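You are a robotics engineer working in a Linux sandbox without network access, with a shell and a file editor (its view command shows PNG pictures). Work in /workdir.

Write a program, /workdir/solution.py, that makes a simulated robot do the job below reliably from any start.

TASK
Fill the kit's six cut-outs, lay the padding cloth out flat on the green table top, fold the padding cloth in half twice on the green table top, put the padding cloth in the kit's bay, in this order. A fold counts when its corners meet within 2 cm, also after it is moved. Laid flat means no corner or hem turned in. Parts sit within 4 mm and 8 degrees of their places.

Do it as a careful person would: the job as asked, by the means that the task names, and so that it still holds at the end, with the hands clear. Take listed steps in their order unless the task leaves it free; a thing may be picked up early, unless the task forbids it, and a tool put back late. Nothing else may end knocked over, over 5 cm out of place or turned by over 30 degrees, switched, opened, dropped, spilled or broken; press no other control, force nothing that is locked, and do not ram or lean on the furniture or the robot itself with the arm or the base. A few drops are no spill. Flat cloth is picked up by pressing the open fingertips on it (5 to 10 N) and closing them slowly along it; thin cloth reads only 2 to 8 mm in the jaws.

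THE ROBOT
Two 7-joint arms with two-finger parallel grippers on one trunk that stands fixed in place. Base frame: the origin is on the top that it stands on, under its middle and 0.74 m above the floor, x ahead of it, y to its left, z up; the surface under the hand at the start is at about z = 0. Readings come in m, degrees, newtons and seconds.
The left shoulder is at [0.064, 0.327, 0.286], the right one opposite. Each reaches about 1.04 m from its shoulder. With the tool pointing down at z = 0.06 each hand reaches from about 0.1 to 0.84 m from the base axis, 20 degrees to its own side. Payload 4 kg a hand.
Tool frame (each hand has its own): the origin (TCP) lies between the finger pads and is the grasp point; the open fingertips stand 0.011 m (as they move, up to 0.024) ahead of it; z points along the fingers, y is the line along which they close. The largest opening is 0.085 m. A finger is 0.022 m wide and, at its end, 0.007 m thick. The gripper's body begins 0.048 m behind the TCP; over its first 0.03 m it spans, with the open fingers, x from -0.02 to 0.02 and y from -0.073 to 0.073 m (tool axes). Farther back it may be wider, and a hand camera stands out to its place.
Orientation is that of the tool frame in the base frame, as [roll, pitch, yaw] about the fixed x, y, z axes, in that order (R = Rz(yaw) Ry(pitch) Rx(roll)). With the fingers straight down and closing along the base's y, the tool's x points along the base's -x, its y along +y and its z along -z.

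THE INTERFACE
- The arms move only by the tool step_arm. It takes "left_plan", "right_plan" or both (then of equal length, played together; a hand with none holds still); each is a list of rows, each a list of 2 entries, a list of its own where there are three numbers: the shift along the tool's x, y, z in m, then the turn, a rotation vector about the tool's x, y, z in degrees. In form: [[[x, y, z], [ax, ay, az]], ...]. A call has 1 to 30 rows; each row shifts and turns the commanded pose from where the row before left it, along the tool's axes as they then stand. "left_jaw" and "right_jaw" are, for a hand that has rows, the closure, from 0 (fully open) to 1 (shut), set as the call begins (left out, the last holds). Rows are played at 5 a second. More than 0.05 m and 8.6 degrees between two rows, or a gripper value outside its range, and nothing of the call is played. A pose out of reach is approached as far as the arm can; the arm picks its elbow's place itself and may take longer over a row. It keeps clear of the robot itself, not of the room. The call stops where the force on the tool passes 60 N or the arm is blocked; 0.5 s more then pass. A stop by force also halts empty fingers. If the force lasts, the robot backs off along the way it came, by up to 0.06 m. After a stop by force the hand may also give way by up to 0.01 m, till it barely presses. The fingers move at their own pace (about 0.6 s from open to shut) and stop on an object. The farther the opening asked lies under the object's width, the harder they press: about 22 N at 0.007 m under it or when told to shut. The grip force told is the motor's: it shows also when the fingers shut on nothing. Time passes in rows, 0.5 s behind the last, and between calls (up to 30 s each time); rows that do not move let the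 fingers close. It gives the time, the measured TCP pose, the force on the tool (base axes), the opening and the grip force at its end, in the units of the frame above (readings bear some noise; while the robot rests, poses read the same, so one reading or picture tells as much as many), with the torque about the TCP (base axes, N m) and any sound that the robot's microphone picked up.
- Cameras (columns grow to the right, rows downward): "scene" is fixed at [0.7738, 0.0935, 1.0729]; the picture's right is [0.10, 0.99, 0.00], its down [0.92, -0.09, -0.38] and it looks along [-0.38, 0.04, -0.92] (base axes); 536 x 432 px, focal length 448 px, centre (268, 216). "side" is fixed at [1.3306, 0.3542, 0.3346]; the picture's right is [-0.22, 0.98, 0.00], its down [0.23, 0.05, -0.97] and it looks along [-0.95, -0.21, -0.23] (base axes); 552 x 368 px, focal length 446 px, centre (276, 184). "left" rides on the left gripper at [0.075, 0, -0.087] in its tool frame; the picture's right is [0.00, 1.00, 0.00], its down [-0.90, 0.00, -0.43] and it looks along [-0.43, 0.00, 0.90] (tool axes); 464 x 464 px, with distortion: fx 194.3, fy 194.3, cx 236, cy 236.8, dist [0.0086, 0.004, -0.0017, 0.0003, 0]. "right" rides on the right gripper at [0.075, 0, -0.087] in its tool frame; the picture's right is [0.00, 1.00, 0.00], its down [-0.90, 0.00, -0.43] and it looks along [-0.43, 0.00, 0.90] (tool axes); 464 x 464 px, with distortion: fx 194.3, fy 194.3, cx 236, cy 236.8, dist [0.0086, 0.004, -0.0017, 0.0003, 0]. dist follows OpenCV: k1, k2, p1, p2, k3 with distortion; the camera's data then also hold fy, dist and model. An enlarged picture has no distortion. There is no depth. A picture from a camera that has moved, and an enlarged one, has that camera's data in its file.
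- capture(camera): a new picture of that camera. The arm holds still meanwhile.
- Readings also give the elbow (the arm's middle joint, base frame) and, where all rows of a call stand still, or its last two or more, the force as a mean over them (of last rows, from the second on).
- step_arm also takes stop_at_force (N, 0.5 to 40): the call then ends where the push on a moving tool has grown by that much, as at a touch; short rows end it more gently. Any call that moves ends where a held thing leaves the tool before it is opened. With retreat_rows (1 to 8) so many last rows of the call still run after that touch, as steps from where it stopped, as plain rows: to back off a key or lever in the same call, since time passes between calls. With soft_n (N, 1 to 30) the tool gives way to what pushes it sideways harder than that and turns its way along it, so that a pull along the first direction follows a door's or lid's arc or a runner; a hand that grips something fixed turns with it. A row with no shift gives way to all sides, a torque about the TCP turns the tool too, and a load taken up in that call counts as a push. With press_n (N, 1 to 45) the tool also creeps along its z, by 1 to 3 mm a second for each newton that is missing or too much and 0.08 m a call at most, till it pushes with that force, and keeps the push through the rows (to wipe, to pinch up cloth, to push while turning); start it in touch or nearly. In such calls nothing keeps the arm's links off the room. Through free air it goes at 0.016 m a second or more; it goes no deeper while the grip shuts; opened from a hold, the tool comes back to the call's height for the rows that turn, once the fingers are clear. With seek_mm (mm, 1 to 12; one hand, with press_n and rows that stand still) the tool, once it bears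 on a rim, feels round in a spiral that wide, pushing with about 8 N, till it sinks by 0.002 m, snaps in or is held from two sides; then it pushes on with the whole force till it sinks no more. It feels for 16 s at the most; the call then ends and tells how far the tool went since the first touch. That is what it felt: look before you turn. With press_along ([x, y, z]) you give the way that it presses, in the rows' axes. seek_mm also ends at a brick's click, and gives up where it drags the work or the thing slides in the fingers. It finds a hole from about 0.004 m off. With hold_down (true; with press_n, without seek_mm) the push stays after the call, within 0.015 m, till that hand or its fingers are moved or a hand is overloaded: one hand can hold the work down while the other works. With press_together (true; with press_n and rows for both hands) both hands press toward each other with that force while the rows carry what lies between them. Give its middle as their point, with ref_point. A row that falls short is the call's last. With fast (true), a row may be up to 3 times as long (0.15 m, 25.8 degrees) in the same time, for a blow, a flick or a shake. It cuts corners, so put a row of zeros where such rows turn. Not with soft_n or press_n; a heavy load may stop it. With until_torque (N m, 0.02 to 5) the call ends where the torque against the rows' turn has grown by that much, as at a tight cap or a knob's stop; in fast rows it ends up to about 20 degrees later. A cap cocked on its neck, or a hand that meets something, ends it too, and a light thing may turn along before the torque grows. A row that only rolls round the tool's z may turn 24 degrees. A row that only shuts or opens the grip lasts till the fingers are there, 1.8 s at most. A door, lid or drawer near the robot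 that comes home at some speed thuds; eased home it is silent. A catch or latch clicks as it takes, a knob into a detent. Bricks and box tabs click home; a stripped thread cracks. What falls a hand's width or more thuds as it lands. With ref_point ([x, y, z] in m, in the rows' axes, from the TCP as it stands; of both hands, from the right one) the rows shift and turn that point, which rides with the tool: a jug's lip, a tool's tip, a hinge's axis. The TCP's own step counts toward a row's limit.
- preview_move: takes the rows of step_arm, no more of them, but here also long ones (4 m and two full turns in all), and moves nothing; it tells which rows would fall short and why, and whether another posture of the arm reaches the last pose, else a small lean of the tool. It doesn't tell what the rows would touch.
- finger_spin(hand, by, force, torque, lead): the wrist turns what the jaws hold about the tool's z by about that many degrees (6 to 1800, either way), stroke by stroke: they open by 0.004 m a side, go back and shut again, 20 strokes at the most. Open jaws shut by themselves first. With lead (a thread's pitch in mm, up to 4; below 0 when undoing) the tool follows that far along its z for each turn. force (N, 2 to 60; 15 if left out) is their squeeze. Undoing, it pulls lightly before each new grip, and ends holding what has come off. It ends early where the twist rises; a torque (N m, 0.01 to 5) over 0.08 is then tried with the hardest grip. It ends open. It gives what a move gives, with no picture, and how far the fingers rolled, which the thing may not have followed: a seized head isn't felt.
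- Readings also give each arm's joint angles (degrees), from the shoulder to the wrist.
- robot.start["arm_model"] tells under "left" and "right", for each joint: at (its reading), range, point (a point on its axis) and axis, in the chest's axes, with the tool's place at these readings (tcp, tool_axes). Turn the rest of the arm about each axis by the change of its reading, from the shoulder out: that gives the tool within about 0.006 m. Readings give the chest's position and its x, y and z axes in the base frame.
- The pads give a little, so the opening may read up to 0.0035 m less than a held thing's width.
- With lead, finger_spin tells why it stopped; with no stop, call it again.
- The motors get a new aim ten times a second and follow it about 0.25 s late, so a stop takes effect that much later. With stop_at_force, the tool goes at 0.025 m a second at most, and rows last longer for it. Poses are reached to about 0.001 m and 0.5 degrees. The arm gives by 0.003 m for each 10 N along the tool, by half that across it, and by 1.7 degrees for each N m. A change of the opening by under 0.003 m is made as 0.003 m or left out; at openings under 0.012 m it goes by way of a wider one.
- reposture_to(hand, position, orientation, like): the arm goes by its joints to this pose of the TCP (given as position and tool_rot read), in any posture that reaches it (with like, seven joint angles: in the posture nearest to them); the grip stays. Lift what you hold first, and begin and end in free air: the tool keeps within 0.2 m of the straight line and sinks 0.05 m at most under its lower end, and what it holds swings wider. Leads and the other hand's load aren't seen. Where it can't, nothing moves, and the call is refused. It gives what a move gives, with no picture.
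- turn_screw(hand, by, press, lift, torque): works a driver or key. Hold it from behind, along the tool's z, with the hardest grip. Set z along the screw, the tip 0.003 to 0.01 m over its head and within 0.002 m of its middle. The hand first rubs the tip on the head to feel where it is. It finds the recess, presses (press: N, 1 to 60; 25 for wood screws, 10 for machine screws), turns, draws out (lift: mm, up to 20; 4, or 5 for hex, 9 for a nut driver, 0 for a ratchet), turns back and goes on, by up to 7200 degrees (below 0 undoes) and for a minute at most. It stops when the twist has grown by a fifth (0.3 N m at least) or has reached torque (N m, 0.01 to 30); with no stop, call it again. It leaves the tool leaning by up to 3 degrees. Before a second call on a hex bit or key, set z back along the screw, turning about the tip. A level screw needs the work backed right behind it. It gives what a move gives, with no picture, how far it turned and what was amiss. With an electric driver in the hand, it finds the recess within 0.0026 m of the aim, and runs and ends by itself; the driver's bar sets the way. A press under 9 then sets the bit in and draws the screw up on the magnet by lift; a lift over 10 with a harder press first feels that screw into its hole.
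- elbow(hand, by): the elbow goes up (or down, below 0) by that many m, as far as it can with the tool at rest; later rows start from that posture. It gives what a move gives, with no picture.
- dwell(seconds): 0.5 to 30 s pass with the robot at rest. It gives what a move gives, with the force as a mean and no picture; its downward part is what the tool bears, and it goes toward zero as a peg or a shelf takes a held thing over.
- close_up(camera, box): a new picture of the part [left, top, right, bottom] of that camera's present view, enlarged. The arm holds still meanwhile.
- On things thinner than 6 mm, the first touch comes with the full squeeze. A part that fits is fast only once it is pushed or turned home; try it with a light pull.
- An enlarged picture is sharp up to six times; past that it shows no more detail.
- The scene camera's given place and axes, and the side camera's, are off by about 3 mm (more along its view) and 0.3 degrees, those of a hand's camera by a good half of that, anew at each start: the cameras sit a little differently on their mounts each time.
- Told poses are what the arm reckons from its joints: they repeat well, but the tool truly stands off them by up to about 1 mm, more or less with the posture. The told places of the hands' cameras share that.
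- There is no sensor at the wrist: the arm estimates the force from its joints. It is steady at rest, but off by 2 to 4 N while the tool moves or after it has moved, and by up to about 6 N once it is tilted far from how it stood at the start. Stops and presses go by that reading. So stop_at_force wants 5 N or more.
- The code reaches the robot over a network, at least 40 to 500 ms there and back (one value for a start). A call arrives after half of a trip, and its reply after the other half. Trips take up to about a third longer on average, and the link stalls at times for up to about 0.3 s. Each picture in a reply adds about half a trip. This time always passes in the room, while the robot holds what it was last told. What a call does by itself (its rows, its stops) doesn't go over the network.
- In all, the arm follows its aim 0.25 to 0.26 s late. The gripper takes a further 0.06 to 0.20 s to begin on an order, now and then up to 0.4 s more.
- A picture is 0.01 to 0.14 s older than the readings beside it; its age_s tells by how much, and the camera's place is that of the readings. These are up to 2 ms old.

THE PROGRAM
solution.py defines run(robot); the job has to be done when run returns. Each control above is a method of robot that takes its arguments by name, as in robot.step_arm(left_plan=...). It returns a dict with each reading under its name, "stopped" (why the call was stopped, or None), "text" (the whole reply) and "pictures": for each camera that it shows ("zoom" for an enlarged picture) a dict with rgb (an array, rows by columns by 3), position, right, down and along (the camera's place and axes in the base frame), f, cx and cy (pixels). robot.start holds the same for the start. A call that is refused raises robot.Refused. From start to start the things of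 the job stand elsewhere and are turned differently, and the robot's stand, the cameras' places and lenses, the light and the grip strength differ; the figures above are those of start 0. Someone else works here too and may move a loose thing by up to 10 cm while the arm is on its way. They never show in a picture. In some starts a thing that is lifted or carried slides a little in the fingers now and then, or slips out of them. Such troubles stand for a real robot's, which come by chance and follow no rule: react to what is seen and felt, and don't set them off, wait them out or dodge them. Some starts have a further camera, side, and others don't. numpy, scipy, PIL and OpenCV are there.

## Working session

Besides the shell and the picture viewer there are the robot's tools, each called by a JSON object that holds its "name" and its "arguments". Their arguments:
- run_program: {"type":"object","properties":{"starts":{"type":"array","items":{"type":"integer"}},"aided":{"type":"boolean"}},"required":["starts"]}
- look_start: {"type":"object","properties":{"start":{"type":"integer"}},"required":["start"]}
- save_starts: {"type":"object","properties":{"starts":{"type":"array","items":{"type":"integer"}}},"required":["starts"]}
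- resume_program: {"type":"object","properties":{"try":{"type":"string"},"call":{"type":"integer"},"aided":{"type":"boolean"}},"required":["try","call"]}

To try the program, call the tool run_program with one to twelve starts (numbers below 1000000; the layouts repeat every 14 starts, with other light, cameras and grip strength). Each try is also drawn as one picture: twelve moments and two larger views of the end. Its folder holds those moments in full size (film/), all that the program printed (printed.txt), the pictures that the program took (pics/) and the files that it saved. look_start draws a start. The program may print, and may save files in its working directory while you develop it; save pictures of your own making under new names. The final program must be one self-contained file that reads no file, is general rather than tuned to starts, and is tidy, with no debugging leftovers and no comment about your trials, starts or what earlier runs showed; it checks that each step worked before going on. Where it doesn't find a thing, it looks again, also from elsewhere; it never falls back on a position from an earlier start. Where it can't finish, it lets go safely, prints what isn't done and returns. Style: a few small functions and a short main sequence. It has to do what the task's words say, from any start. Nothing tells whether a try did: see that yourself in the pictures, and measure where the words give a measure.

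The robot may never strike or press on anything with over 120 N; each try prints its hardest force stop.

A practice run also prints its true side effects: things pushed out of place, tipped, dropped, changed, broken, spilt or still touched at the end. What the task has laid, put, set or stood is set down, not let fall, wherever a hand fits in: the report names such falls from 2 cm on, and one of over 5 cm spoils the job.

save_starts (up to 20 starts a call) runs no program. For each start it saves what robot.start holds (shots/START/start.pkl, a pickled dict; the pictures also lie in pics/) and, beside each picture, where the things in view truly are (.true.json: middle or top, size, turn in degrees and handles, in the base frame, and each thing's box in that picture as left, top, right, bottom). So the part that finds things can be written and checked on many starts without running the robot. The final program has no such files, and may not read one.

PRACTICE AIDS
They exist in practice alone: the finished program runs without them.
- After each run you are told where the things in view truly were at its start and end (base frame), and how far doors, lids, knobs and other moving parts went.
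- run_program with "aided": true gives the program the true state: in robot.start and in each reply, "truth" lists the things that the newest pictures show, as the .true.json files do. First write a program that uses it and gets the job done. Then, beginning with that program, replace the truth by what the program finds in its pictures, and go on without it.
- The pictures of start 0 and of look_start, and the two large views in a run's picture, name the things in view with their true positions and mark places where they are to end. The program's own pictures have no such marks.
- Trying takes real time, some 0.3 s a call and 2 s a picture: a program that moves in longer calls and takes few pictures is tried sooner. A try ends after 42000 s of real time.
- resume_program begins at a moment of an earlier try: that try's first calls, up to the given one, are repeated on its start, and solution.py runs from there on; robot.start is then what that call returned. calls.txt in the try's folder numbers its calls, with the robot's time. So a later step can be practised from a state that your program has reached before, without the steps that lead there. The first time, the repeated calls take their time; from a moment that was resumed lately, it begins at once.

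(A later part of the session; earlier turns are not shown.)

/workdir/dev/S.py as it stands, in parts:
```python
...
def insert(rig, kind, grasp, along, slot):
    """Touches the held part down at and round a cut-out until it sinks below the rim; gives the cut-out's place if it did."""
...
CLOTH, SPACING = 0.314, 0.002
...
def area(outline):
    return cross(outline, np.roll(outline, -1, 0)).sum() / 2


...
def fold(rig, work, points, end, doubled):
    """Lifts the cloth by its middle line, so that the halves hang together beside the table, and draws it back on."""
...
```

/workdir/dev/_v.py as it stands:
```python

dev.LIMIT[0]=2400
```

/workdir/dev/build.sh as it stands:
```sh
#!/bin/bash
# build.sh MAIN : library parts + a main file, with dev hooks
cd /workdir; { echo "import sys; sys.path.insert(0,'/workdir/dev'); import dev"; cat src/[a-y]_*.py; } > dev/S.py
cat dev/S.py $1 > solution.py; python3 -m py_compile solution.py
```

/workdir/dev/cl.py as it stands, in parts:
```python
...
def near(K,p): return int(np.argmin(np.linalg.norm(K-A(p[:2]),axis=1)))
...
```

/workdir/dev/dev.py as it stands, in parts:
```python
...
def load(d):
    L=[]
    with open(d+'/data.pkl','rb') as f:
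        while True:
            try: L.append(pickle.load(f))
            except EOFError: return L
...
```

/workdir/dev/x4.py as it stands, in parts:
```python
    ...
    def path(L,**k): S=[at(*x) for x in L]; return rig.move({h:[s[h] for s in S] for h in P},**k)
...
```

View /workdir/dev/m1.png

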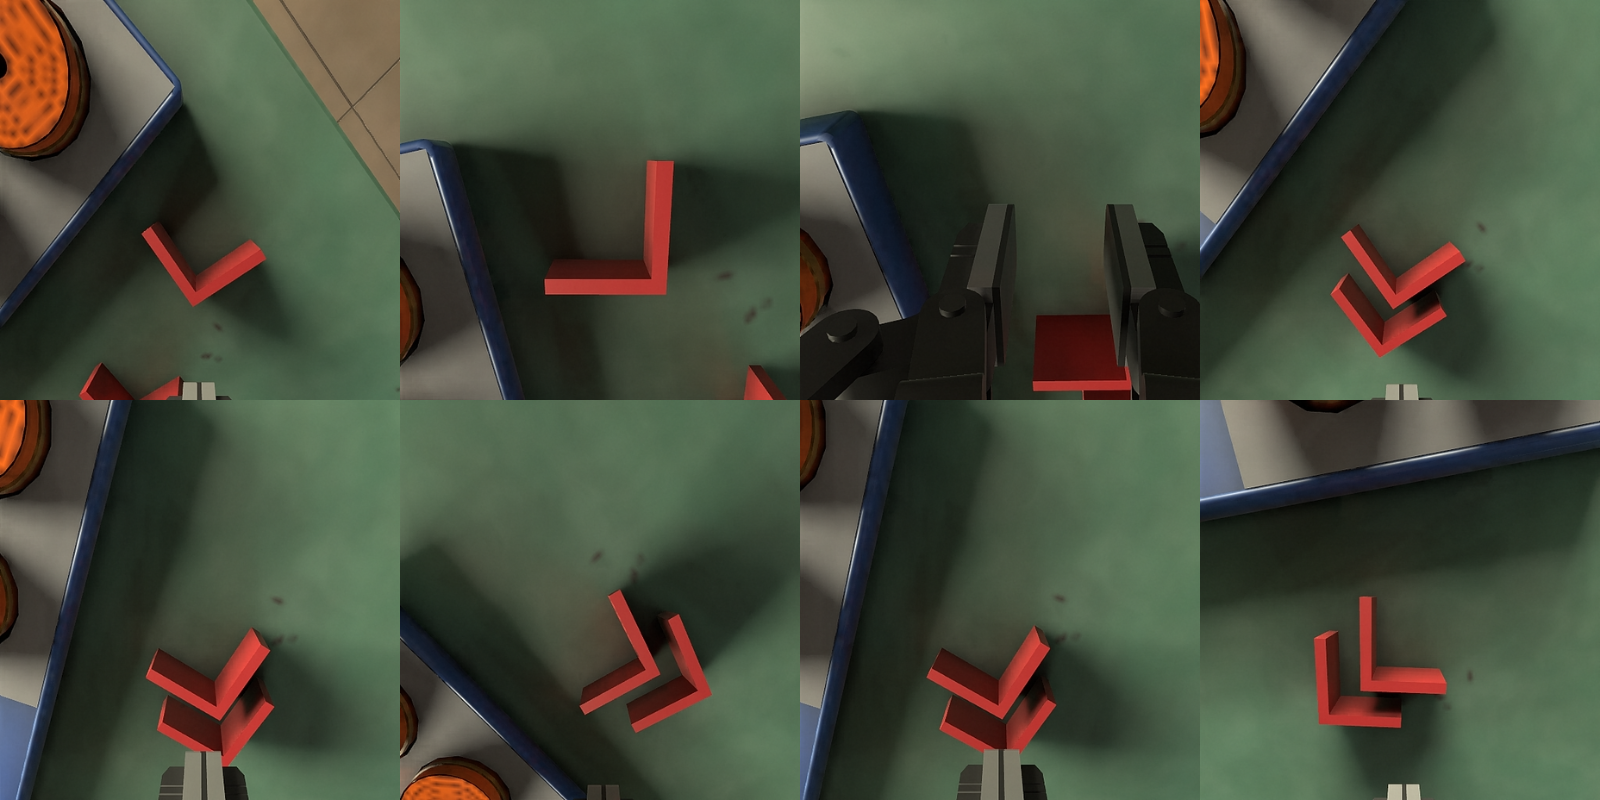

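```bash
cd /workdir && grep -v preview runs/120_start60/log.txt | tail -48 | cut -c1-200; cat dev/vw.py dev/ix.py; python3 dev/t25.py '120_*' | cut -c1-200
```

```text
  780   tip c0@2mm 0.002888 0.001
  784   tip c1@3mm 0.003703 0.002
  784 fold at [0.346  0.0706] 39.89 5.113 [n [ 159. -155. -155.  155.] e [ 161.  149. -161. -154.]] [219.9 219.9] calls 404
  803   pressed [[left 0.0225 8.3 [-0.1646 -0.27  ]] [right 0.0227 8.3 [-0.0767 -0.0641]]]
  814   pinched [[left 0.0024 33.8 0.0257 [0.4498 0.1567] 220] [right 0.0024 33.5 0.0261 [ 0.2419 -0.0162] 220]]
  814   # pinched (443 -349 1) (461 -75 2) (146 -42 2) (129 -317 7) open 0.89 top 0.023 sides [274 317 276 316] diag [427 411]
  820   gaps [0.0024 0.0024]
  820   # hang (416 -502 32) (405 -491 31) (93 -507 36) (106 -516 36) open 0.09 top 0.19 sides [15 313 16 310] diag [323 300]
  834   # laid (369 -344 3) (368 -337 1) (142 -111 1) (145 -124 8) open 0.49 top 0.022 sides [7 319 15 314] diag [325 308]
  837   # released (366 -344 3) (364 -337 1) (143 -112 1) (145 -125 8) open 0.51 top 0.018 sides [7 316 15 311] diag [322 305]
  856 RESULT fold1 [7 15]
  856   # folded (366 -344 3) (364 -337 1) (143 -112 1) (145 -125 8) open 0.51 top 0.018 sides [7 316 15 311] diag [322 305]
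  856 CHECK excess [ 3. -1.  9.  1.] astray 6 missing [1 1 8 5] calls 437
  856 fold at [0.3408 0.0906] 89.7 -44.7 [n [ 162.  156. -160. -149.] e [-75. -71. -69. -77.]] [269.7 269.7] calls 437
  875   pressed [[left 0.0242 7.9 [ 0.0581 11.0998]]]
  888   pinched [[left 0.0048 4.6 0.0268 [0.3399 0.1603] 269.7]]
  912   ridge 0.064 0.0088
  931   ridge 0.076 0.004
  932   doubled gaps [0.0048 0.004] span 0.1405 [-0.8 -5.6  3.9] [-1.   4.6 -4.7]
  932   # pinched (314 -300 3) (315 -294 1) (192 -162 1) (199 -176 9) open 0.3 top 0.091 sides [6 181 18 169] diag [184 166]
  938   gaps [0.0044 0.004]
  938   # hang (165 -516 78) (163 -503 75) (171 -509 67) (166 -489 94) open 0.1 top 0.222 sides [14 13 34 32] diag [14 24]
  949   # laid (162 -320 5) (167 -324 3) (164 -325 1) (176 -310 1) open 0.23 top 0.045 sides [6 4 19 18] diag [7 16]
  952   # released (161 -317 5) (166 -322 3) (164 -324 1) (176 -309 1) open 0.26 top 0.021 sides [7 4 19 18] diag [8 16]
  965 reposture right [4.3 34.7 51.3 57.7 -26.7 98.2 37.7]
  973 RESULT fold2 max 19
  973   # folded (161 -317 5) (166 -322 3) (164 -324 1) (176 -309 1) open 0.26 top 0.021 sides [7 4 19 18] diag [8 16]
  973 CHECK excess [-3.  9.  7.  1.] astray 4 missing [2 2 6 2] calls 484
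  976 tray 0.8459 [0.594 0.315] 45
  984   pressed [[left 0.0261 6.5 [-0.4465  0.3011]]]
  992    stopped: stopped in row 1 (left hand): the held thing left the tool; the commanded pose is now the measured one
  993   pinched [[left 0 23.3 0.0285 [0.3183 0.0455] 214.1]]
  998   pressed [[left 0.0254 10.5 [-0.2536  0.5529]]]
 1007   pinched [[left 0 27.3 0.0275 [0.3192 0.0438] 214.5]]
 1027 BAY margins [-373. -121.] [415. 143.]
 1027 RESULT fold2 max 18
 1027   # folded (162 -319 5) (165 -327 3) (163 -327 1) (175 -313 1) open 0.26 top 0.027 sides [9 3 18 14] diag [9 16]
 1027 CHECK excess [ 1. 11.  3. -0.] astray 5 missing [2 4 6 3] calls 522
 1036   pressed [[left 0.0214 6.2 [-0.112   0.5267]]]
 1049   pinched [[left 0.0072 15.2 0.0276 [0.3321 0.0243] 214]]
 1049   # pinched (161 -316 6) (165 -326 3) (163 -327 1) (174 -313 1) open 0.22 top 0.031 sides [11 3 18 15] diag [13 16]
 1059   # in (588 -49 16) (568 -60 8) (564 -57 6) (548 -63 5) open 0.25 top 0.041 sides [24 5 17 43] diag [27 20]
 1062   # released (585 -48 13) (569 -59 8) (566 -56 6) (550 -62 5) open 0.26 top 0.03 sides [21 5 17 39] diag [22 19]
 1070 BAY margins [14. 13.] [25. 25.]
 1070 RESULT fold2 max 39
 1070   # folded (585 -48 13) (569 -59 8) (566 -56 6) (550 -62 5) open 0.26 top 0.03 sides [21 5 17 39] diag [22 19]
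 1070 CHECK excess [-4.  8.  6. -3.] astray 10 missing [0 3 13 4] calls 546
 1074 END real 2185
# vw.py COLS SIZE [tags] run...   montage of kept cloth views
import sys; sys.path.insert(0,'/workdir/dev')
from S import *
import glob,os
def tile(r,size,name):
    if r['tag']=='peek':
        im=np.asarray(r['pic']['rgb']); h,w=im.shape[:2]; k=size/max(h,w); o=np.zeros((size,size,3),np.uint8); im=cv2.resize(im,(int(w*k),int(h*k)),interpolation=cv2.INTER_AREA); o[:im.shape[0],:im.shape[1]]=im
    else:
        p=Picture(r['pic']); c=r['c']; half=r['half']
        if r.get('outline') is not None and os.environ.get('FIT','1')=='1':
            c=middle(r['outline']); half=length(r['outline']-c).max()+0.025
        g=np.dstack(np.meshgrid(np.arange(size),np.arange(size)))*(2*half/size)-half
        xy=c+np.dstack([g[...,1],g[...,0]])   # x down, y right
        o=np.exp(np.nan_to_num(p.colours(raised(xy,r.get('z',0.002)),0.4))); o=np.clip(o*215/np.percentile(o[...,0],97),0,255).astype(np.uint8).copy()
        px=lambda q:tuple(np.round((np.array(q[:2])-c+half)[::-1]*size/2/half).astype(int).tolist())
        if r.get('outline') is not None and os.environ.get('OUT','1')=='1':
            for q in r['outline'][::4]: cv2.circle(o,px(q),0,(0,0,255),-1)
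            for k in corners(r['outline']): cv2.circle(o,px(k.tip),2,(0,255,255),-1)
        for t in r['truth'] or []:
            if t['name']=='padding cloth':
                for i,q in enumerate(t['own_corners']): cv2.circle(o,px(q),1,(255,0,0),-1); cv2.putText(o,str(i),px(q),0,0.4,(255,0,0),1)
    cv2.putText(o,'%s t%d'%(name,r['reading']['time']),(2,11),0,0.4,(255,255,255),1); return o
cols,size,tags=int(sys.argv[1]),int(sys.argv[2]),sys.argv[3].split(',')
T=[]
for a in sys.argv[4:]:
    a,_,sl=a.partition('@')
    for d in sorted(glob.glob('/workdir/runs/'+a),key=lambda d:(d.split('_start')[0],int(d.split('start')[-1]))):
        L=[r for r in dev.load(d) if r['tag'] in tags]
        if sl: L=eval('L[%s]'%sl); L=L if isinstance(L,list) else [L]
        T+=[tile(r,size,d.split('start')[-1]) for r in L]
        if os.environ.get('ROW'): T+=[T[0]*0]*(-len(T)%cols)
T+=[T[0]*0]*(-len(T)%cols)
dev.save('/workdir/dev/m1.png',np.vstack([np.hstack(T[i:i+cols]) for i in range(0,len(T),cols)]))
# ix.py RUN_startN tag t1 t2 ... -> indices of kept views nearest to the times
import sys; sys.path.insert(0,'/workdir/dev')
import dev
L=[r for r in dev.load('/workdir/runs/'+sys.argv[1]) if r['tag'] in sys.argv[2].split(',')]
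print(' '.join('%s@%d'%(sys.argv[1],min(range(len(L)),key=lambda i:abs(L[i]['reading']['time']-float(t)))) for t in sys.argv[3:]))
54 f1 n[153 156 153 154] -> [ 0 -3  5] [-1 -7  6]
   f2 n[160 157 161 154] e[-74 -74 -72 -74] g-1.4 -> -10,-2,9 -14,-4,3 -15,-3,1 -> B-5,-3,14 -8,-4,7 -9,-3,5
55 f1 n[155 158 157 155] -> [-2  5  1] [1 1 6]
   f2 n[156 161 157 158] e[-76 -74 -74 -73] g-3.4 -> -13,-9,4 -17,-9,2 -18,-11,1
55 f1 n[158 156 158 156] -> [-1  1  2] [-1 -6  2]
   f2 n[157 158 159 153] e[-77 -76 -76 -77] g-2.7 -> 2,9,2 1,8,1 -17,-30,1
56 f1 n[156 154 156 157] -> [0 3 3] [-6  3  6]
   f2 n[158 162 154 158] e[-75 -75 -73 -79] g-1.1 -> 1,0,8 -3,1,3 -4,-4,2 -> B8,-7,12 -5,-1,8 -4,-3,6
57 f1 n[151 156 159 145] -> [ 66 -32   7] [ -7 -40  17]
57 f1 n[158 146 152 158] -> [ 0 -9  2] [-5 -9  9]
   f2 n[161 152 162 153] e[-76 -76 -70 -77] g-0.6 -> -10,3,11 -13,-5,3 -14,-3,1 -> B-2,4,16 -6,-3,8 -6,-1,6
58 f1 n[155 153 159 157] -> [-2 -4  8] [-2 -4  2]
   f2 n[159 154 159 156] e[-75 -72 -73 -76] g-1.1 -> 5,2,20 -1,-10,10 -9,-10,3
58 f1 n[158 143 157 150] -> [-3  0  8] [  1 -14  13]
   f2 n[159 158 159 145] e[-76 -72 -71 -69] g-2.4 -> -2,8,13 -6,2,4 -7,7,1 -> B-2,5,21 -4,1,9 -4,5,6
59 f1 n[156 156 155 157] -> [-5  2  6] [-6 -2  2]
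   f2 n[157 159 157 155] e[-79 -74 -74 -80] g0.5 -> -7,-6,9 -8,-5,7 -8,-7,1 -> B-6,-5,12 -6,-3,11 -5,-6,5
60 f1 n[159 155 155 155] -> [-3 -6  3] [ -7 -10   8]
   f2 n[162 156 160 149] e[-75 -71 -69 -77] g-4.7 -> -8,15,5 -13,10,3 -15,12,1 -> B-13,-6,5 -10,-14,3 -12,-14,1 -> B35,14,13 19,3,8 16,6,6
61 f1 n[155 158 158 157] -> [-3 -4  3] [-5 -7  2]
   f2 n[158 153 162 155] e[-78 -75 -70 -76] g-1.5 -> -12,1,8 -13,-3,2 -16,-4,1 -> B-6,0,13 -8,-2,8 -9,-4,7
62 f1 n[153 142 154 154] -> [ 0 -5  6] [-4 -6  9]
   f2 n[159 154 160 154] e[-74 -74 -74 -78] g -> -7,4,23 -9,-10,4 -13,5,5 -> B1,-2,29 1,-15,8 -6,0,9
63 f1 n[156 156 157 141] -> [-12   0   6] [  0 -16   3]
   f2 n[157 158 160 143] e[-76 -63 -66 -67] g-0.3 -> -17,13,14 -23,2,17 -26,9,4 -> B-5,13,20 -14,-5,30 -24,4,15
63 f1 n[151 154 150 147] -> [-1  0  9] [ 3 -6 18]
   f2 n[158 158 158 152] e[-76 -75 -71 -68] g-1.4 -> -7,9,13 -9,7,4 -10,4,2 -> B-3,6,18 -5,6,9 -5,2,8

65 f1 n[156 152 156 160] -> [-14  -5   2] [-4 -9  5]
   f2 n[159 154 161 151] e[-83 -67 -69 -74] g0.6 -> -10,12,10 -10,5,9 -12,9,1 -> B-3,4,16 1,-1,15 -3,2,6
```

```bash
cd /workdir && python3 dev/vw.py 4 400 cloth '120_start60@-3:' '120_start62@-2:' 120_start54@-1 120_start56@-1 120_start57@-1 120_start58@-1 120_start59@-1 120_start63@-1 120_start65@-1
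```

```text
(no output)
```

View /workdir/dev/m1.png

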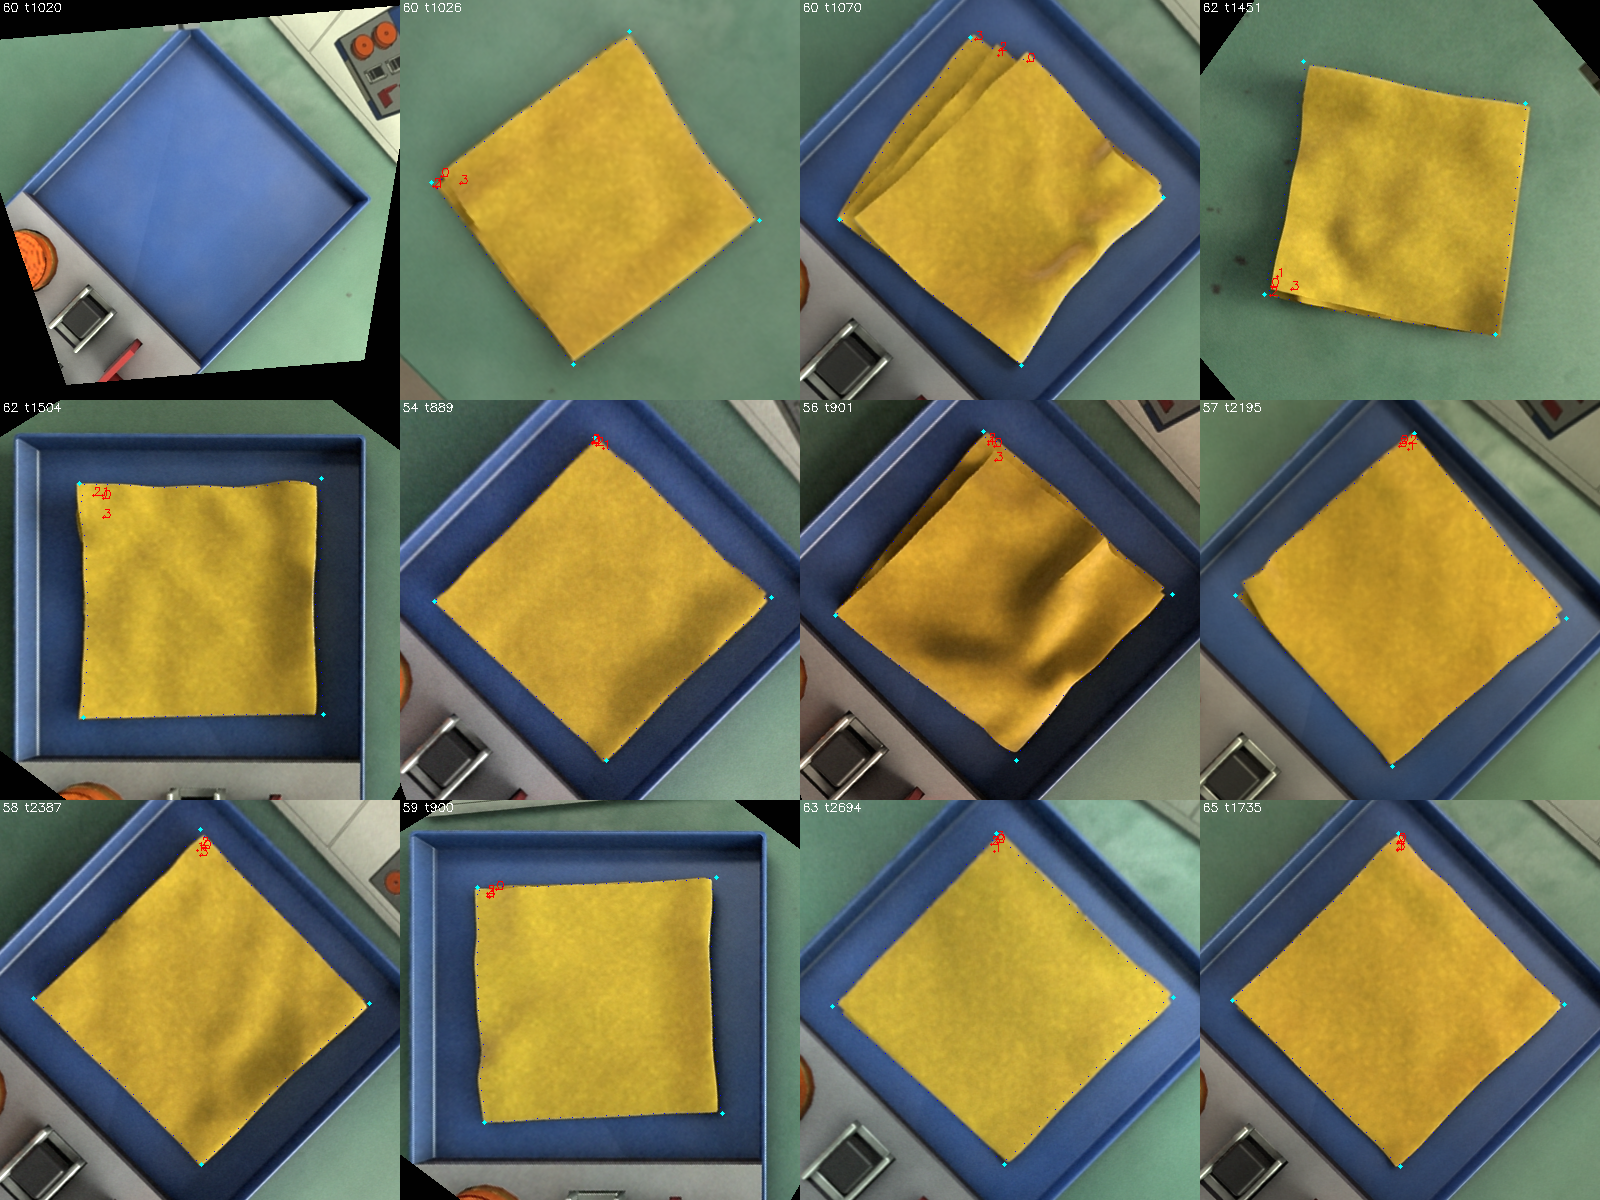

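```bash
cd /workdir && cat > dev/t31.py <<'E'
# pack attempts
import glob,re,sys
for d in sorted(glob.glob('runs/*'),key=lambda d:(int(d[5:].split('_')[0]),int(re.search(r'start(\d+)',d)[1]))):
    n=int(d[5:].split('_')[0])
    if n<int(sys.argv[1]): continue
    try: L=open(d+'/log.txt').read().split('\n')
    except: continue
    try: dep=re.search(r'for depth in ([0-9., ]+)',open(d+'/solution.py').read())[1]
    except: dep='?'
    o=[];on=False;f2=False
    for l in L:
        if 'RESULT fold2' in l: f2=True; r=l.split()[-1]; o+= ['=>'+r] if on else []
        if 'SURVEY' in l: on=f2=False
        if ' tray ' in l and f2: on=True; o.append('| '+r)
        if on and ' pressed' in l: o.append('z'+l.split()[3][3:])
        if on and ' pinched [' in l: o.append('g%.1f'%(1000*float(l.split()[3])))
    if o: print(d[5:],dep[:12],' '.join(o))
E
python3 dev/t31.py 95
```

```text
095_start29 ? | 12 z259 g9.6 =>11
095_start30 ? | 34 z248 g0.0 z247 g0.0 =>34 z249 g0.0 z245 g0.0 =>35 z251 g0.0 z244 g0.0 =>34
095_start31 ? | 15 z255 g5.9 =>16 | 22 z257 g2.0 =>23
095_start32 ? | 11 z251 g4.8 =>8
095_start33 ? | 12 z253 g5.9 =>8
095_start36 ? | 20 z252 g0.0 z25 g0.0 =>20 z253 g0.0 z248 g0.0 =>21 z25 g1.5 | 17 z251 g6.5 =>10
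095_start38 ? | 13 z258 g5.9 =>11
095_start41 ? | 22 z249 g10.9 =>19
107_start42 0.023, 0.044 | 15 z258 g4.1 =>12
107_start43 0.023, 0.044 | 22 z253 g5.1 =>10
107_start44 0.023, 0.044 | 18 z255 g6.5 =>11
107_start45 0.023, 0.044 | 16 z263 g4.4 =>15 | 18 z256 g4.4 =>15
107_start46 0.023, 0.044 | 19 z255 g6.1 =>19
107_start47 0.023, 0.044 | 31 z253 g5.9 =>32
107_start50 0.023, 0.044 | 22 z258 g2.7 =>15
107_start51 0.023, 0.044 | 45 z25 g4.4 =>45
107_start52 0.023, 0.044 | 142 z274 g5.9 =>58
107_start53 0.023, 0.044 | 11 z253 g6.1 =>7
113_start48 0.023, 0.044 | 25 z251 g5.9 =>15
116_start48 ? | 20 z279 g5.0 =>15
120_start54 0.023, 0.044 | 16 z258 g6.1 =>10
120_start56 0.023, 0.044 | 9 z262 g6.7 =>14
120_start57 0.023, 0.044 | 14 z256 g6.5 =>12
120_start58 0.023, 0.044 | 15 z264 g6.0 =>17
120_start59 0.023, 0.044 | 12 z264 g5.3 =>10
120_start60 0.023, 0.044 | 19 z261 g0.0 z254 g0.0 =>18 z214 g7.2 =>39
120_start61 0.023, 0.044 | 16 z26 g5.3 =>10
120_start62 0.023, 0.044 | 24 z262 g6.0 =>25
120_start63 0.023, 0.044 | 27 z255 g3.6 =>24 | 16 z255 g6.0 =>14
120_start65 0.023, 0.044 | 18 z26 g3.6 =>12
```

```bash
cd /workdir && for s in 56 63; do grep -v preview runs/120_start$s/log.txt | tail -16 | cut -c1-170; done; cat dev/x39.py dev/bv.sh; cat dev/t20.py; grep -n "" runs/120_start60/calls.txt | sed -n 484,510p | cut -d: -f2 | tr '\n' ';'
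```

```text
  832   # released (171 -328 1) (175 -332 2) (170 -331 3) (171 -327 8) open 0.26 top 0.015 sides [5 5 7 7] diag [4 9]
  850 RESULT fold2 max 9
  850   # folded (171 -328 1) (175 -332 2) (170 -331 3) (171 -327 8) open 0.26 top 0.015 sides [5 5 7 7] diag [4 9]
  850 CHECK excess [3. 6. 5. 8.] astray 4 missing [1 3 3 5] calls 406
  853 tray 0.7384 [0.594 0.315] 45
  862   pressed [[left 0.0262 7.2 [0.0922 0.3486]]]
  871    stopped: stopped in row 1 (left hand): the held thing left the tool; the commanded pose is now the measured one
  877   pinched [[left 0.0067 5.5 0.0297 [0.3148 0.0392] 221.6]]
  877   # pinched (171 -331 1) (175 -334 1) (171 -335 4) (176 -322 8) open 0.25 top 0.025 sides [5 5 15 13] diag [5 15]
  888   # in (564 -54 5) (561 -57 6) (559 -56 8) (573 -62 12) open 0.24 top 0.03 sides [4 3 16 14] diag [5 15]
  891   # released (565 -54 5) (561 -57 6) (560 -55 8) (573 -61 12) open 0.25 top 0.024 sides [4 3 14 12] diag [6 13]
  902 BAY margins [20. 12.] [26. 23.]
  902 RESULT fold2 max 14
  902   # folded (565 -54 5) (561 -57 6) (560 -55 8) (573 -61 12) open 0.25 top 0.024 sides [4 3 14 12] diag [6 13]
  902 CHECK excess [-5. 11.  6. -2.] astray 3 missing [1 4 5 3] calls 432
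  906 END real 1881
 2628   # released (170 -334 13) (179 -327 1) (175 -337 2) (172 -336 4) open 0.26 top 0.017 sides [16 11 4 9] diag [12 11]
 2646 RESULT fold2 max 16
 2646   # folded (170 -334 13) (179 -327 1) (175 -337 2) (172 -336 4) open 0.26 top 0.017 sides [16 11 4 9] diag [12 11]
 2646 CHECK excess [-2.  6.  4.  4.] astray 2 missing [2 1 3 3] calls 1287
 2649 tray 0.8505 [0.594 0.312] 45
 2657   pressed [[left 0.0255 8.2 [-0.54    0.3292]]]
 2666    stopped: stopped in row 2 (left hand): the held thing left the tool; the commanded pose is now the measured one
 2673   pinched [[left 0.006 5.4 0.0297 [0.3248 0.0367] 220.1]]
 2673   # pinched (170 -338 13) (177 -330 1) (173 -340 2) (171 -339 4) open 0.25 top 0.024 sides [16 11 3 9] diag [12 12]
 2683   # in (560 -49 18) (563 -55 5) (558 -53 8) (559 -49 9) open 0.25 top 0.027 sides [14 6 4 9] diag [11 8]
 2686   # released (561 -49 18) (564 -55 5) (559 -53 8) (559 -49 9) open 0.27 top 0.019 sides [14 6 4 9] diag [11 9]
 2695 BAY margins [25. 18.] [28. 21.]
 2695 RESULT fold2 max 14
 2695   # folded (561 -49 18) (564 -55 5) (559 -53 8) (559 -49 9) open 0.27 top 0.019 sides [14 6 4 9] diag [11 9]
 2695 CHECK excess [-0.  5.  5.  1.] astray 3 missing [1 2 2 3] calls 1313
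 2698 END real 5652

def run(robot):
    rig=Rig(robot); dev.RESUMED[0]=True; dev.YAW[0]=WORK.yaw
    way=(WORK.edge.yaw + 20) // 90 * 90
    p=second_fold(rig,WORK,facing_first(frame(survey(rig,WORK.xy,0.22)),way))
    if p is not None: pack(rig,WORK,p)
W45=Work(np.array([0.3461,0.079]),45,Place(np.array([0.4843,-0.1228]),135),Place(np.array([0.594,0.311]),45))
W90=Work(np.array([0.331,0.]),0,Place(np.array([0.527,-0.045]),180),Place(np.array([0.3,0.543]),90))
WORK=W90
#!/bin/bash
# bv.sh MAIN "assignments"
cd /workdir; (cat $1; echo "$2") > dev/_v.py; dev/build.sh dev/_v.py
# corner states at SURVEYs of open cloth with call numbers
import sys,glob; sys.path.insert(0,'/workdir/dev')
from S import *
for a in sys.argv[2:]:
  for d in sorted(glob.glob('/workdir/runs/'+a),key=lambda d:int(d.split('start')[-1])):
    calls=[l.split() for l in open(d+'/calls.txt') if l[0].isdigit()]
    times={int(l.split()[0]) for l in open(d+'/log.txt') if 'SURVEY' in l or sys.argv[1]=='all' and 'survey area' in l}
    out=[]
    for r in dev.load(d):
        if r['tag']!='cloth' or r['outline'] is None or round(r['reading']['time']) not in times or area(r['outline'])<0.9*CLOTH**2: continue
        o=r['outline']; F=frame(o); T=o[np.argmax(o@(F-F.mean(0)).T,0)]
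        C=np.array([t for t in r['truth'] if t['name']=='padding cloth'][0]['own_corners']); idx=[length(F-c[:2]).argmin() for c in C]
        n=[c[0] for c in calls if abs(float(c[1])-r['reading']['time'])<0.06]
        out.append('t%d#%s '%(r['reading']['time'],n[-1] if n else '?')+' '.join('e%d/m%d/z%d'%(1000*length(F[i]-c[:2]),1000*length(F[i]-T[i]),1000*c[2]) for i,c in zip(idx,C)))
    print(d.split('/')[-1],'\n   '+'\n   '.join(out[:int(sys.argv[1])] if sys.argv[1]!='all' else out))
484 973.5 s close_up;485 976.0 s step_arm;486 976.1 s capture;487 977.3 s step_arm;488 979.3 s step_arm;489 980.9 s step_arm;490 982.1 s step_arm;491 983.8 s step_arm;492 984.8 s step_arm;493 985.8 s step_arm;494 986.9 s step_arm;495 987.9 s step_arm;496 989.4 s step_arm;497 990.5 s step_arm;498 991.8 s step_arm;499 993.0 s step_arm;500 993.9 s step_arm;501 995.9 s step_arm;502 997.5 s step_arm;503 998.6 s step_arm;504 999.6 s step_arm;505 1000.6 s step_arm;506 1001.9 s step_arm;507 1002.9 s step_arm;508 1004.4 s step_arm;509 1005.8 s step_arm;510 1007.0 s step_arm;
```

```bash
cd /workdir && for s in 62 58 57 55; do echo == $s; grep -E "FLAT| tip |# folded|CHECK|ridge|doubled" runs/120_start$s/log.txt | cut -c1-130; done
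```

```text
== 62
 1276   # FLAT calls 644 (469 171 2) (478 -143 1) (170 -155 10) (175 137 13) open 0.99 top 0.014 sides [314 308 292 296] diag [442
 1278   tip c0@4mm 0.003098 0.002
 1281   tip c3@23mm 0.0079 0.013
 1349   # folded (396 158 6) (393 -155 9) (389 -161 1) (396 153 1) open 0.52 top 0.012 sides [313 11 314 7] diag [319 308]
 1349 CHECK excess [0. 1. 4. 1.] astray 4 missing [1 1 6 3] calls 680
 1391   ridge 0.064 0.0132
 1410   ridge 0.076 0.0045
 1411   doubled gaps [0.0045 0.0045] span 0.1425 [ 4.6 -0.3  4.3] [-2.9  1.3  0. ]
 1451   # folded (415 -139 23) (408 -135 1) (421 -140 5) (417 -125 4) open 0.26 top 0.023 sides [23 14 16 24] diag [19 14]
 1451 CHECK excess [-3.  7.  4.  2.] astray 3 missing [1 2 5 2] calls 724
 1505   # folded (150 470 29) (148 469 5) (148 463 9) (163 470 8) open 0.24 top 0.029 sides [24 7 17 25] diag [21 15]
 1505 CHECK excess [1. 7. 4. 6.] astray 4 missing [1 2 1 1] calls 750
== 58
  900   # FLAT calls 426 (446 -363 2) (134 -350 1) (151 -34 4) (453 -55 15) open 0.98 top 0.015 sides [313 317 302 308] diag [442 
  904   tip c0@1mm 0.001099 0.002
  908   tip c3@10mm 0.01086 0.015
  988   # folded (370 -344 8) (144 -127 2) (143 -122 1) (368 -339 6) open 0.51 top 0.012 sides [314 5 313 6] diag [318 309]
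  988 CHECK excess [3. 6. 7. 1.] astray 5 missing [1 1 7 3] calls 463
 1037   ridge 0.064 0.0084
 1061   ridge 0.076 0.0056
 1063   doubled gaps [0.0056 0.0052] span 0.149 [ 0.1 -1.5  1.8] [ 0.7 -0.3 -1.1]
 1104   # folded (222 -369 20) (224 -374 1) (234 -383 3) (234 -375 10) open 0.27 top 0.02 sides [20 13 10 17] diag [25 13]
 1104 CHECK excess [ 3. 15.  7.  4.] astray 8 missing [3 4 10 2] calls 507
 2164   # FLAT calls 973 (473 -336 3) (457 -35 13) (156 -25 1) (169 -332 13) open 1 top 0.013 sides [301 302 307 304] diag [444 41
 2167   tip c0@1mm 0.002986 0.003
 2172   tip c1@22mm 0.01424 0.013
 2243   # folded (366 -347 8) (368 -344 1) (143 -120 5) (154 -129 13) open 0.51 top 0.014 sides [8 317 16 304] diag [318 303]
 2243 CHECK excess [8. 6. 7. 2.] astray 7 missing [1 1 9 3] calls 1010
 2292   ridge 0.064 0.0068
 2293   doubled gaps [0.004 0.006] span 0.1429 [ 0.3 -1.7  2.8] [-0.4  1.5 -2.4]
 2337   # folded (173 -332 13) (179 -336 4) (174 -337 1) (181 -330 1) open 0.26 top 0.015 sides [12 6 10 15] diag [13 7]
 2337 CHECK excess [3. 9. 9. 5.] astray 3 missing [2 2 4 2] calls 1049
 2388   # folded (567 -42 21) (565 -46 9) (565 -42 6) (569 -47 5) open 0.27 top 0.021 sides [13 5 7 17] diag [15 6]
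 2388 CHECK excess [4. 9. 8. 8.] astray 2 missing [0 2 2 2] calls 1075
== 57
  268   tip grip 0.0048 [[0.5668 0.1154] 0.0347 239.5 [10.1643 17.4567]] [[0.576 0.096 0.02] -31 90]
  276   tip down 0.0053 [[0.4555 0.1359] 0.0381 244.1 [-28.2585 -58.5364]] [[0.477 0.141 0.02] -26 172]
  368   tip grip 0.0048 [[0.4976 0.0049] 0.0343 224.1 [14.2204 14.0648]] [[0.478 0.01 0.02] 103 90]
  378   tip down 0.0048 [[0.4482 0.1316] 0.0305 242.9 [-29.5136 -58.0262]] [[0.438 0.151 0.019] -117 175]
 1366   # FLAT calls 607 (444 -34 7) (138 -59 11) (158 -367 1) (460 -339 15) open 0.97 top 0.015 sides [307 309 304 306] diag [439
 1370   tip c3@13mm 0.01193 0.015
 1375   tip c0@5mm 0.005998 0.007
 1477   # folded (397 -332 7) (327 -356 7) (138 -103 1) (161 -137 17) open 0.55 top 0.017 sides [74 316 45 307] diag [347 275]
 1477 CHECK excess [ 10. -10.   3.  33.] astray 21 missing [10 2 8 4] calls 654
 1957   # FLAT calls 851 (136 -56 6) (149 -366 6) (456 -359 2) (441 -55 18) open 0.98 top 0.018 sides [310 307 304 305] diag [440 
 1960   tip c2@4mm 0.00415 0.002
 1965   tip c3@18mm 0.01717 0.018
 2045   # folded (148 -127 1) (151 -138 9) (383 -349 2) (376 -342 1) open 0.51 top 0.022 sides [14 313 9 314] diag [323 304]
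 2045 CHECK excess [ 9.  3. 13. -2.] astray 7 missing [10 1 8 5] calls 888
 2090   ridge 0.064 0.0043
 2091   doubled gaps [0.0036 0.0043] span 0.1404 [ 0.7 -3.1  1.9] [-2.   2.3 -0.6]
 2139   # folded (175 -343 1) (172 -329 1) (169 -339 11) (177 -342 3) open 0.26 top 0.022 sides [14 14 12 4] diag [12 14]
 2139 CHECK excess [ 1. 11.  7.  6.] astray 6 missing [1 1 4 8] calls 927
 2195   # folded (564 -35 6) (570 -34 5) (568 -30 16) (564 -37 8) open 0.26 top 0.026 sides [6 12 11 3] diag [12 7]
 2195 CHECK excess [ 1.  9. 10.  6.] astray 5 missing [1 5 4 7] calls 953
== 55
  622   # FLAT calls 311 (507 -161 7) (195 -160 1) (196 155 1) (509 150 1) open 0.98 top 0.01 sides [312 315 313 311] diag [443 44
  625   tip c3@2mm 0.001897 0.001
  627   tip c2@1mm 0.00204 0.001
  703   # folded (416 -159 6) (417 -158 1) (421 160 1) (423 155 1) open 0.52 top 0.012 sides [5 318 5 314] diag [319 313]
  703 CHECK excess [2. 3. 4. 2.] astray 4 missing [2 0 6 7] calls 348
  749   ridge 0.064 0.0083
  768   ridge 0.076 0.005
  770   doubled gaps [0.0036 0.0047] span 0.14 [ 7.  -0.8  4.2] [-7.8 -1.2 -3.4]
  810   # folded (499 -140 3) (517 -129 1) (516 -131 2) (512 -131 4) open 0.27 top 0.021 sides [21 2 4 16] diag [19 6]
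  810 CHECK excess [-3.  5. 18.  6.] astray 11 missing [1 1 14 4] calls 392
 1592   # FLAT calls 758 (178 -166 1) (179 147 7) (493 147 1) (492 -162 1) open 0.97 top 0.01 sides [313 314 309 314] diag [444 44
 1594   tip c2@0mm 0.002465 0.001
 1597   tip c1@1mm -0.001292 0.007
 1664   # folded (424 -155 2) (421 162 1) (422 161 2) (425 -149 2) open 0.52 top 0.01 sides [317 2 310 6] diag [316 311]
 1664 CHECK excess [ 2. -1.  3.  3.] astray 4 missing [1 1 3 5] calls 793
 1712   ridge 0.064 0.004
 1714   doubled gaps [0.0047 0.004] span 0.1405 [ 1.8 -1.3  1.9] [-2.4 -1.4 -2.7]
 1754   # folded (581 -53 1) (563 -91 1) (562 -92 2) (564 -83 4) open 0.28 top 0.017 sides [42 2 9 35] diag [43 9]
 1754 CHECK excess [-3. 27. 17. -0.] astray 21 missing [2 3 30 2] calls 831
```

```bash
cd /workdir && grep -hE "FLAT| tip c" runs/120_start63/log.txt runs/120_start65/log.txt | cut -c1-110; python3 dev/vw.py 4 400 cloth $(python3 dev/ix.py 120_start62 cloth 1276 1281) $(python3 dev/ix.py 120_start58 cloth 2164 2172) $(python3 dev/ix.py 120_start57 cloth 1957 1965 1366 1370); python3 dev/t20.py all '120_start62' '120_start58' | tail -32
```

```text
 1508   # FLAT calls 757 (488 -55 1) (175 -59 1) (172 -373 1) (470 -356 1) open 0.99 top 0.009 sides [313 313 
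 1512   tip c3@18mm 0.00799 0.001
 1516   tip c0@2mm 0.002335 0.001
 2482   # FLAT calls 1212 (470 -346 3) (167 -351 14) (146 -54 6) (454 -41 14) open 0.97 top 0.014 sides [304 2
 2486   tip c0@6mm 0.002967 0.003
 2490   tip c3@7mm 0.007927 0.014
 1500   # FLAT calls 654 (467 -339 3) (484 -30 6) (177 4 2) (159 -312 2) open 0.98 top 0.009 sides [309 310 31
 1504   tip c0@2mm -0.00107 0.003
 1509   tip c1@2mm 0.002439 0.006
120_start62 
   t1110#570 e14/m1/z36 e2/m4/z1 e4/m2/z10 e40/m20/z11
   t1149#588 e3/m4/z1 e1/m3/z1 e1/m1/z10 e33/m20/z13
   t1188#607 e3/m4/z1 e0/m3/z1 e1/m2/z10 e16/m8/z23
   t1230#625 e3/m3/z3 e1/m2/z1 e0/m1/z10 e19/m8/z23
   t1275#643 e4/m3/z2 e1/m2/z1 e0/m1/z10 e23/m11/z13
120_start58 
   t522#260 e4/m5/z1 e7/m7/z1 e1/m1/z1 e38/m36/z1
   t593#289 e4/m3/z2 e14/m15/z1 e1/m1/z1 e45/m41/z1
   t829#393 e3/m2/z1 e10/m10/z1 e6/m4/z6 e11/m9/z13
   t863#409 e2/m4/z1 e4/m3/z1 e6/m3/z6 e12/m6/z15
   t900#425 e1/m2/z2 e3/m3/z1 e3/m1/z4 e10/m7/z15
   t1484#672 e4/m4/z1 e42/m23/z1 e3/m3/z4 e35/m21/z24
   t1527#691 e3/m4/z1 e37/m22/z1 e2/m2/z4 e35/m22/z24
   t1567#709 e4/m3/z1 e31/m18/z1 e3/m3/z3 e38/m23/z25
   t1600#726 e4/m4/z1 e32/m19/z1 e3/m3/z3 e21/m9/z24
   t1640#744 e4/m3/z1 e17/m10/z1 e3/m3/z3 e22/m10/z25
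   t1680#762 e5/m5/z1 e22/m16/z1 e2/m2/z4 e17/m6/z24
   t1716#777 e4/m3/z1 e25/m16/z1 e0/m1/z4 e20/m10/z25
   t1865#843 e2/m2/z2 e16/m7/z18 e47/m10/z12 e26/m5/z9
   t1937#872 e8/m8/z2 e25/m16/z11 e4/m5/z1 e18/m11/z15
   t1977#890 e4/m5/z4 e24/m9/z11 e4/m3/z1 e19/m12/z14
   t2010#906 e3/m3/z4 e30/m17/z11 e3/m3/z1 e13/m4/z15
   t2050#925 e3/m3/z4 e16/m8/z18 e3/m3/z1 e13/m4/z15
   t2090#941 e4/m4/z4 e15/m7/z18 e3/m3/z1 e14/m7/z12
   t2128#957 e1/m1/z3 e21/m12/z13 e4/m3/z1 e13/m6/z12
   t2163#972 e1/m2/z3 e22/m12/z13 e3/m3/z1 e15/m7/z13
```

View /workdir/dev/m1.png

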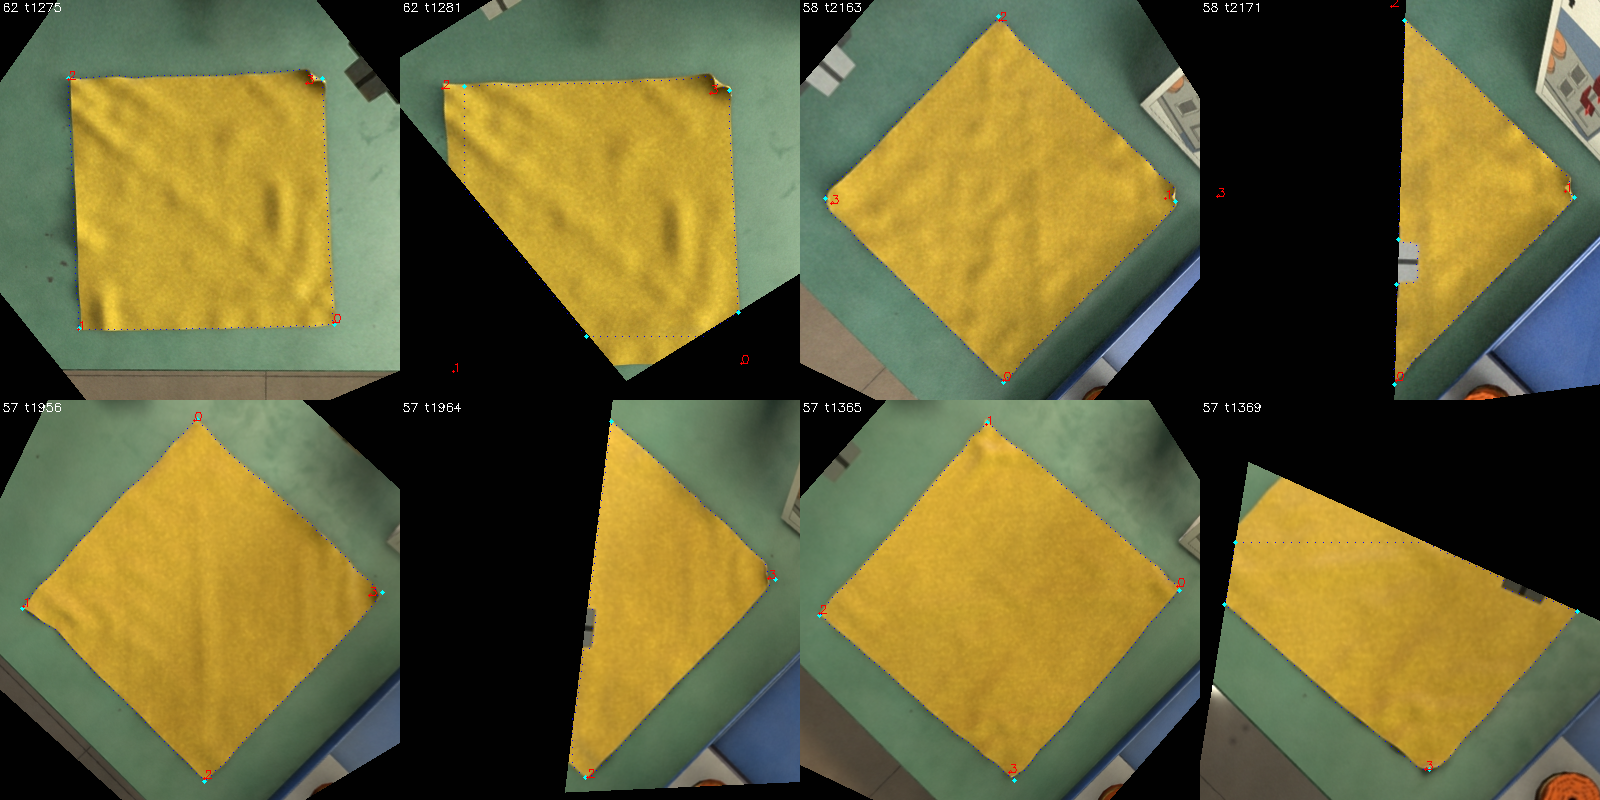

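```bash
cd /workdir && cat > dev/t32.py <<'E'
# dataset of open and folded views
import sys,glob,re,pickle; sys.path.insert(0,'/workdir/dev')
from S import *
O=[];F=[]
for d in sorted(glob.glob('runs/*')):
    n=int(d[5:].split('_')[0])
    if n<85: continue
    try: L=dev.load(d); log=open(d+'/log.txt').read().split('\n')
    except Exception: continue
    t2=[int(l.split()[0]) for l in log if 'RESULT fold2' in l]; t1=[int(l.split()[0]) for l in log if 'RESULT fold1' in l]
    ts=[int(l.split()[0]) for l in log if 'SURVEY' in l or 'survey area' in l]
    for r in L:
        if r['tag']!='cloth' or r['outline'] is None or not r['truth']: continue
        T=[t for t in r['truth'] if t['name']=='padding cloth']
        if not T: continue
        t=r['reading']['time']; near=lambda ts:any(abs(t-x)<0.75 for x in ts)
        k=dict(run=d[5:],t=t,pic=r['pic'],green=r['green'],outline=r['outline'],C=np.array(T[0]['own_corners']),top=T[0]['top_z'],open=T[0]['lies_open'])
        if near(t2): F.append(dict(k,fold=2))
        elif near(t1): F.append(dict(k,fold=1))
        elif near(ts) and area(r['outline'])>0.9*CLOTH**2 and n>=100: O.append(k)
pickle.dump(O,open('dev/open.pkl','wb')); pickle.dump(F,open('dev/fold.pkl','wb'))
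print(len(O),len(F),sum(f['fold']==2 for f in F),F[-1]['pic']['rgb'].shape,O[-1]['pic']['rgb'].shape)
E
time python3 dev/t32.py
```

```text
120 87 63 (464, 464, 3) (464, 464, 3)
real	0m1.698s
user	0m0.704s
sys	0m0.934s
```

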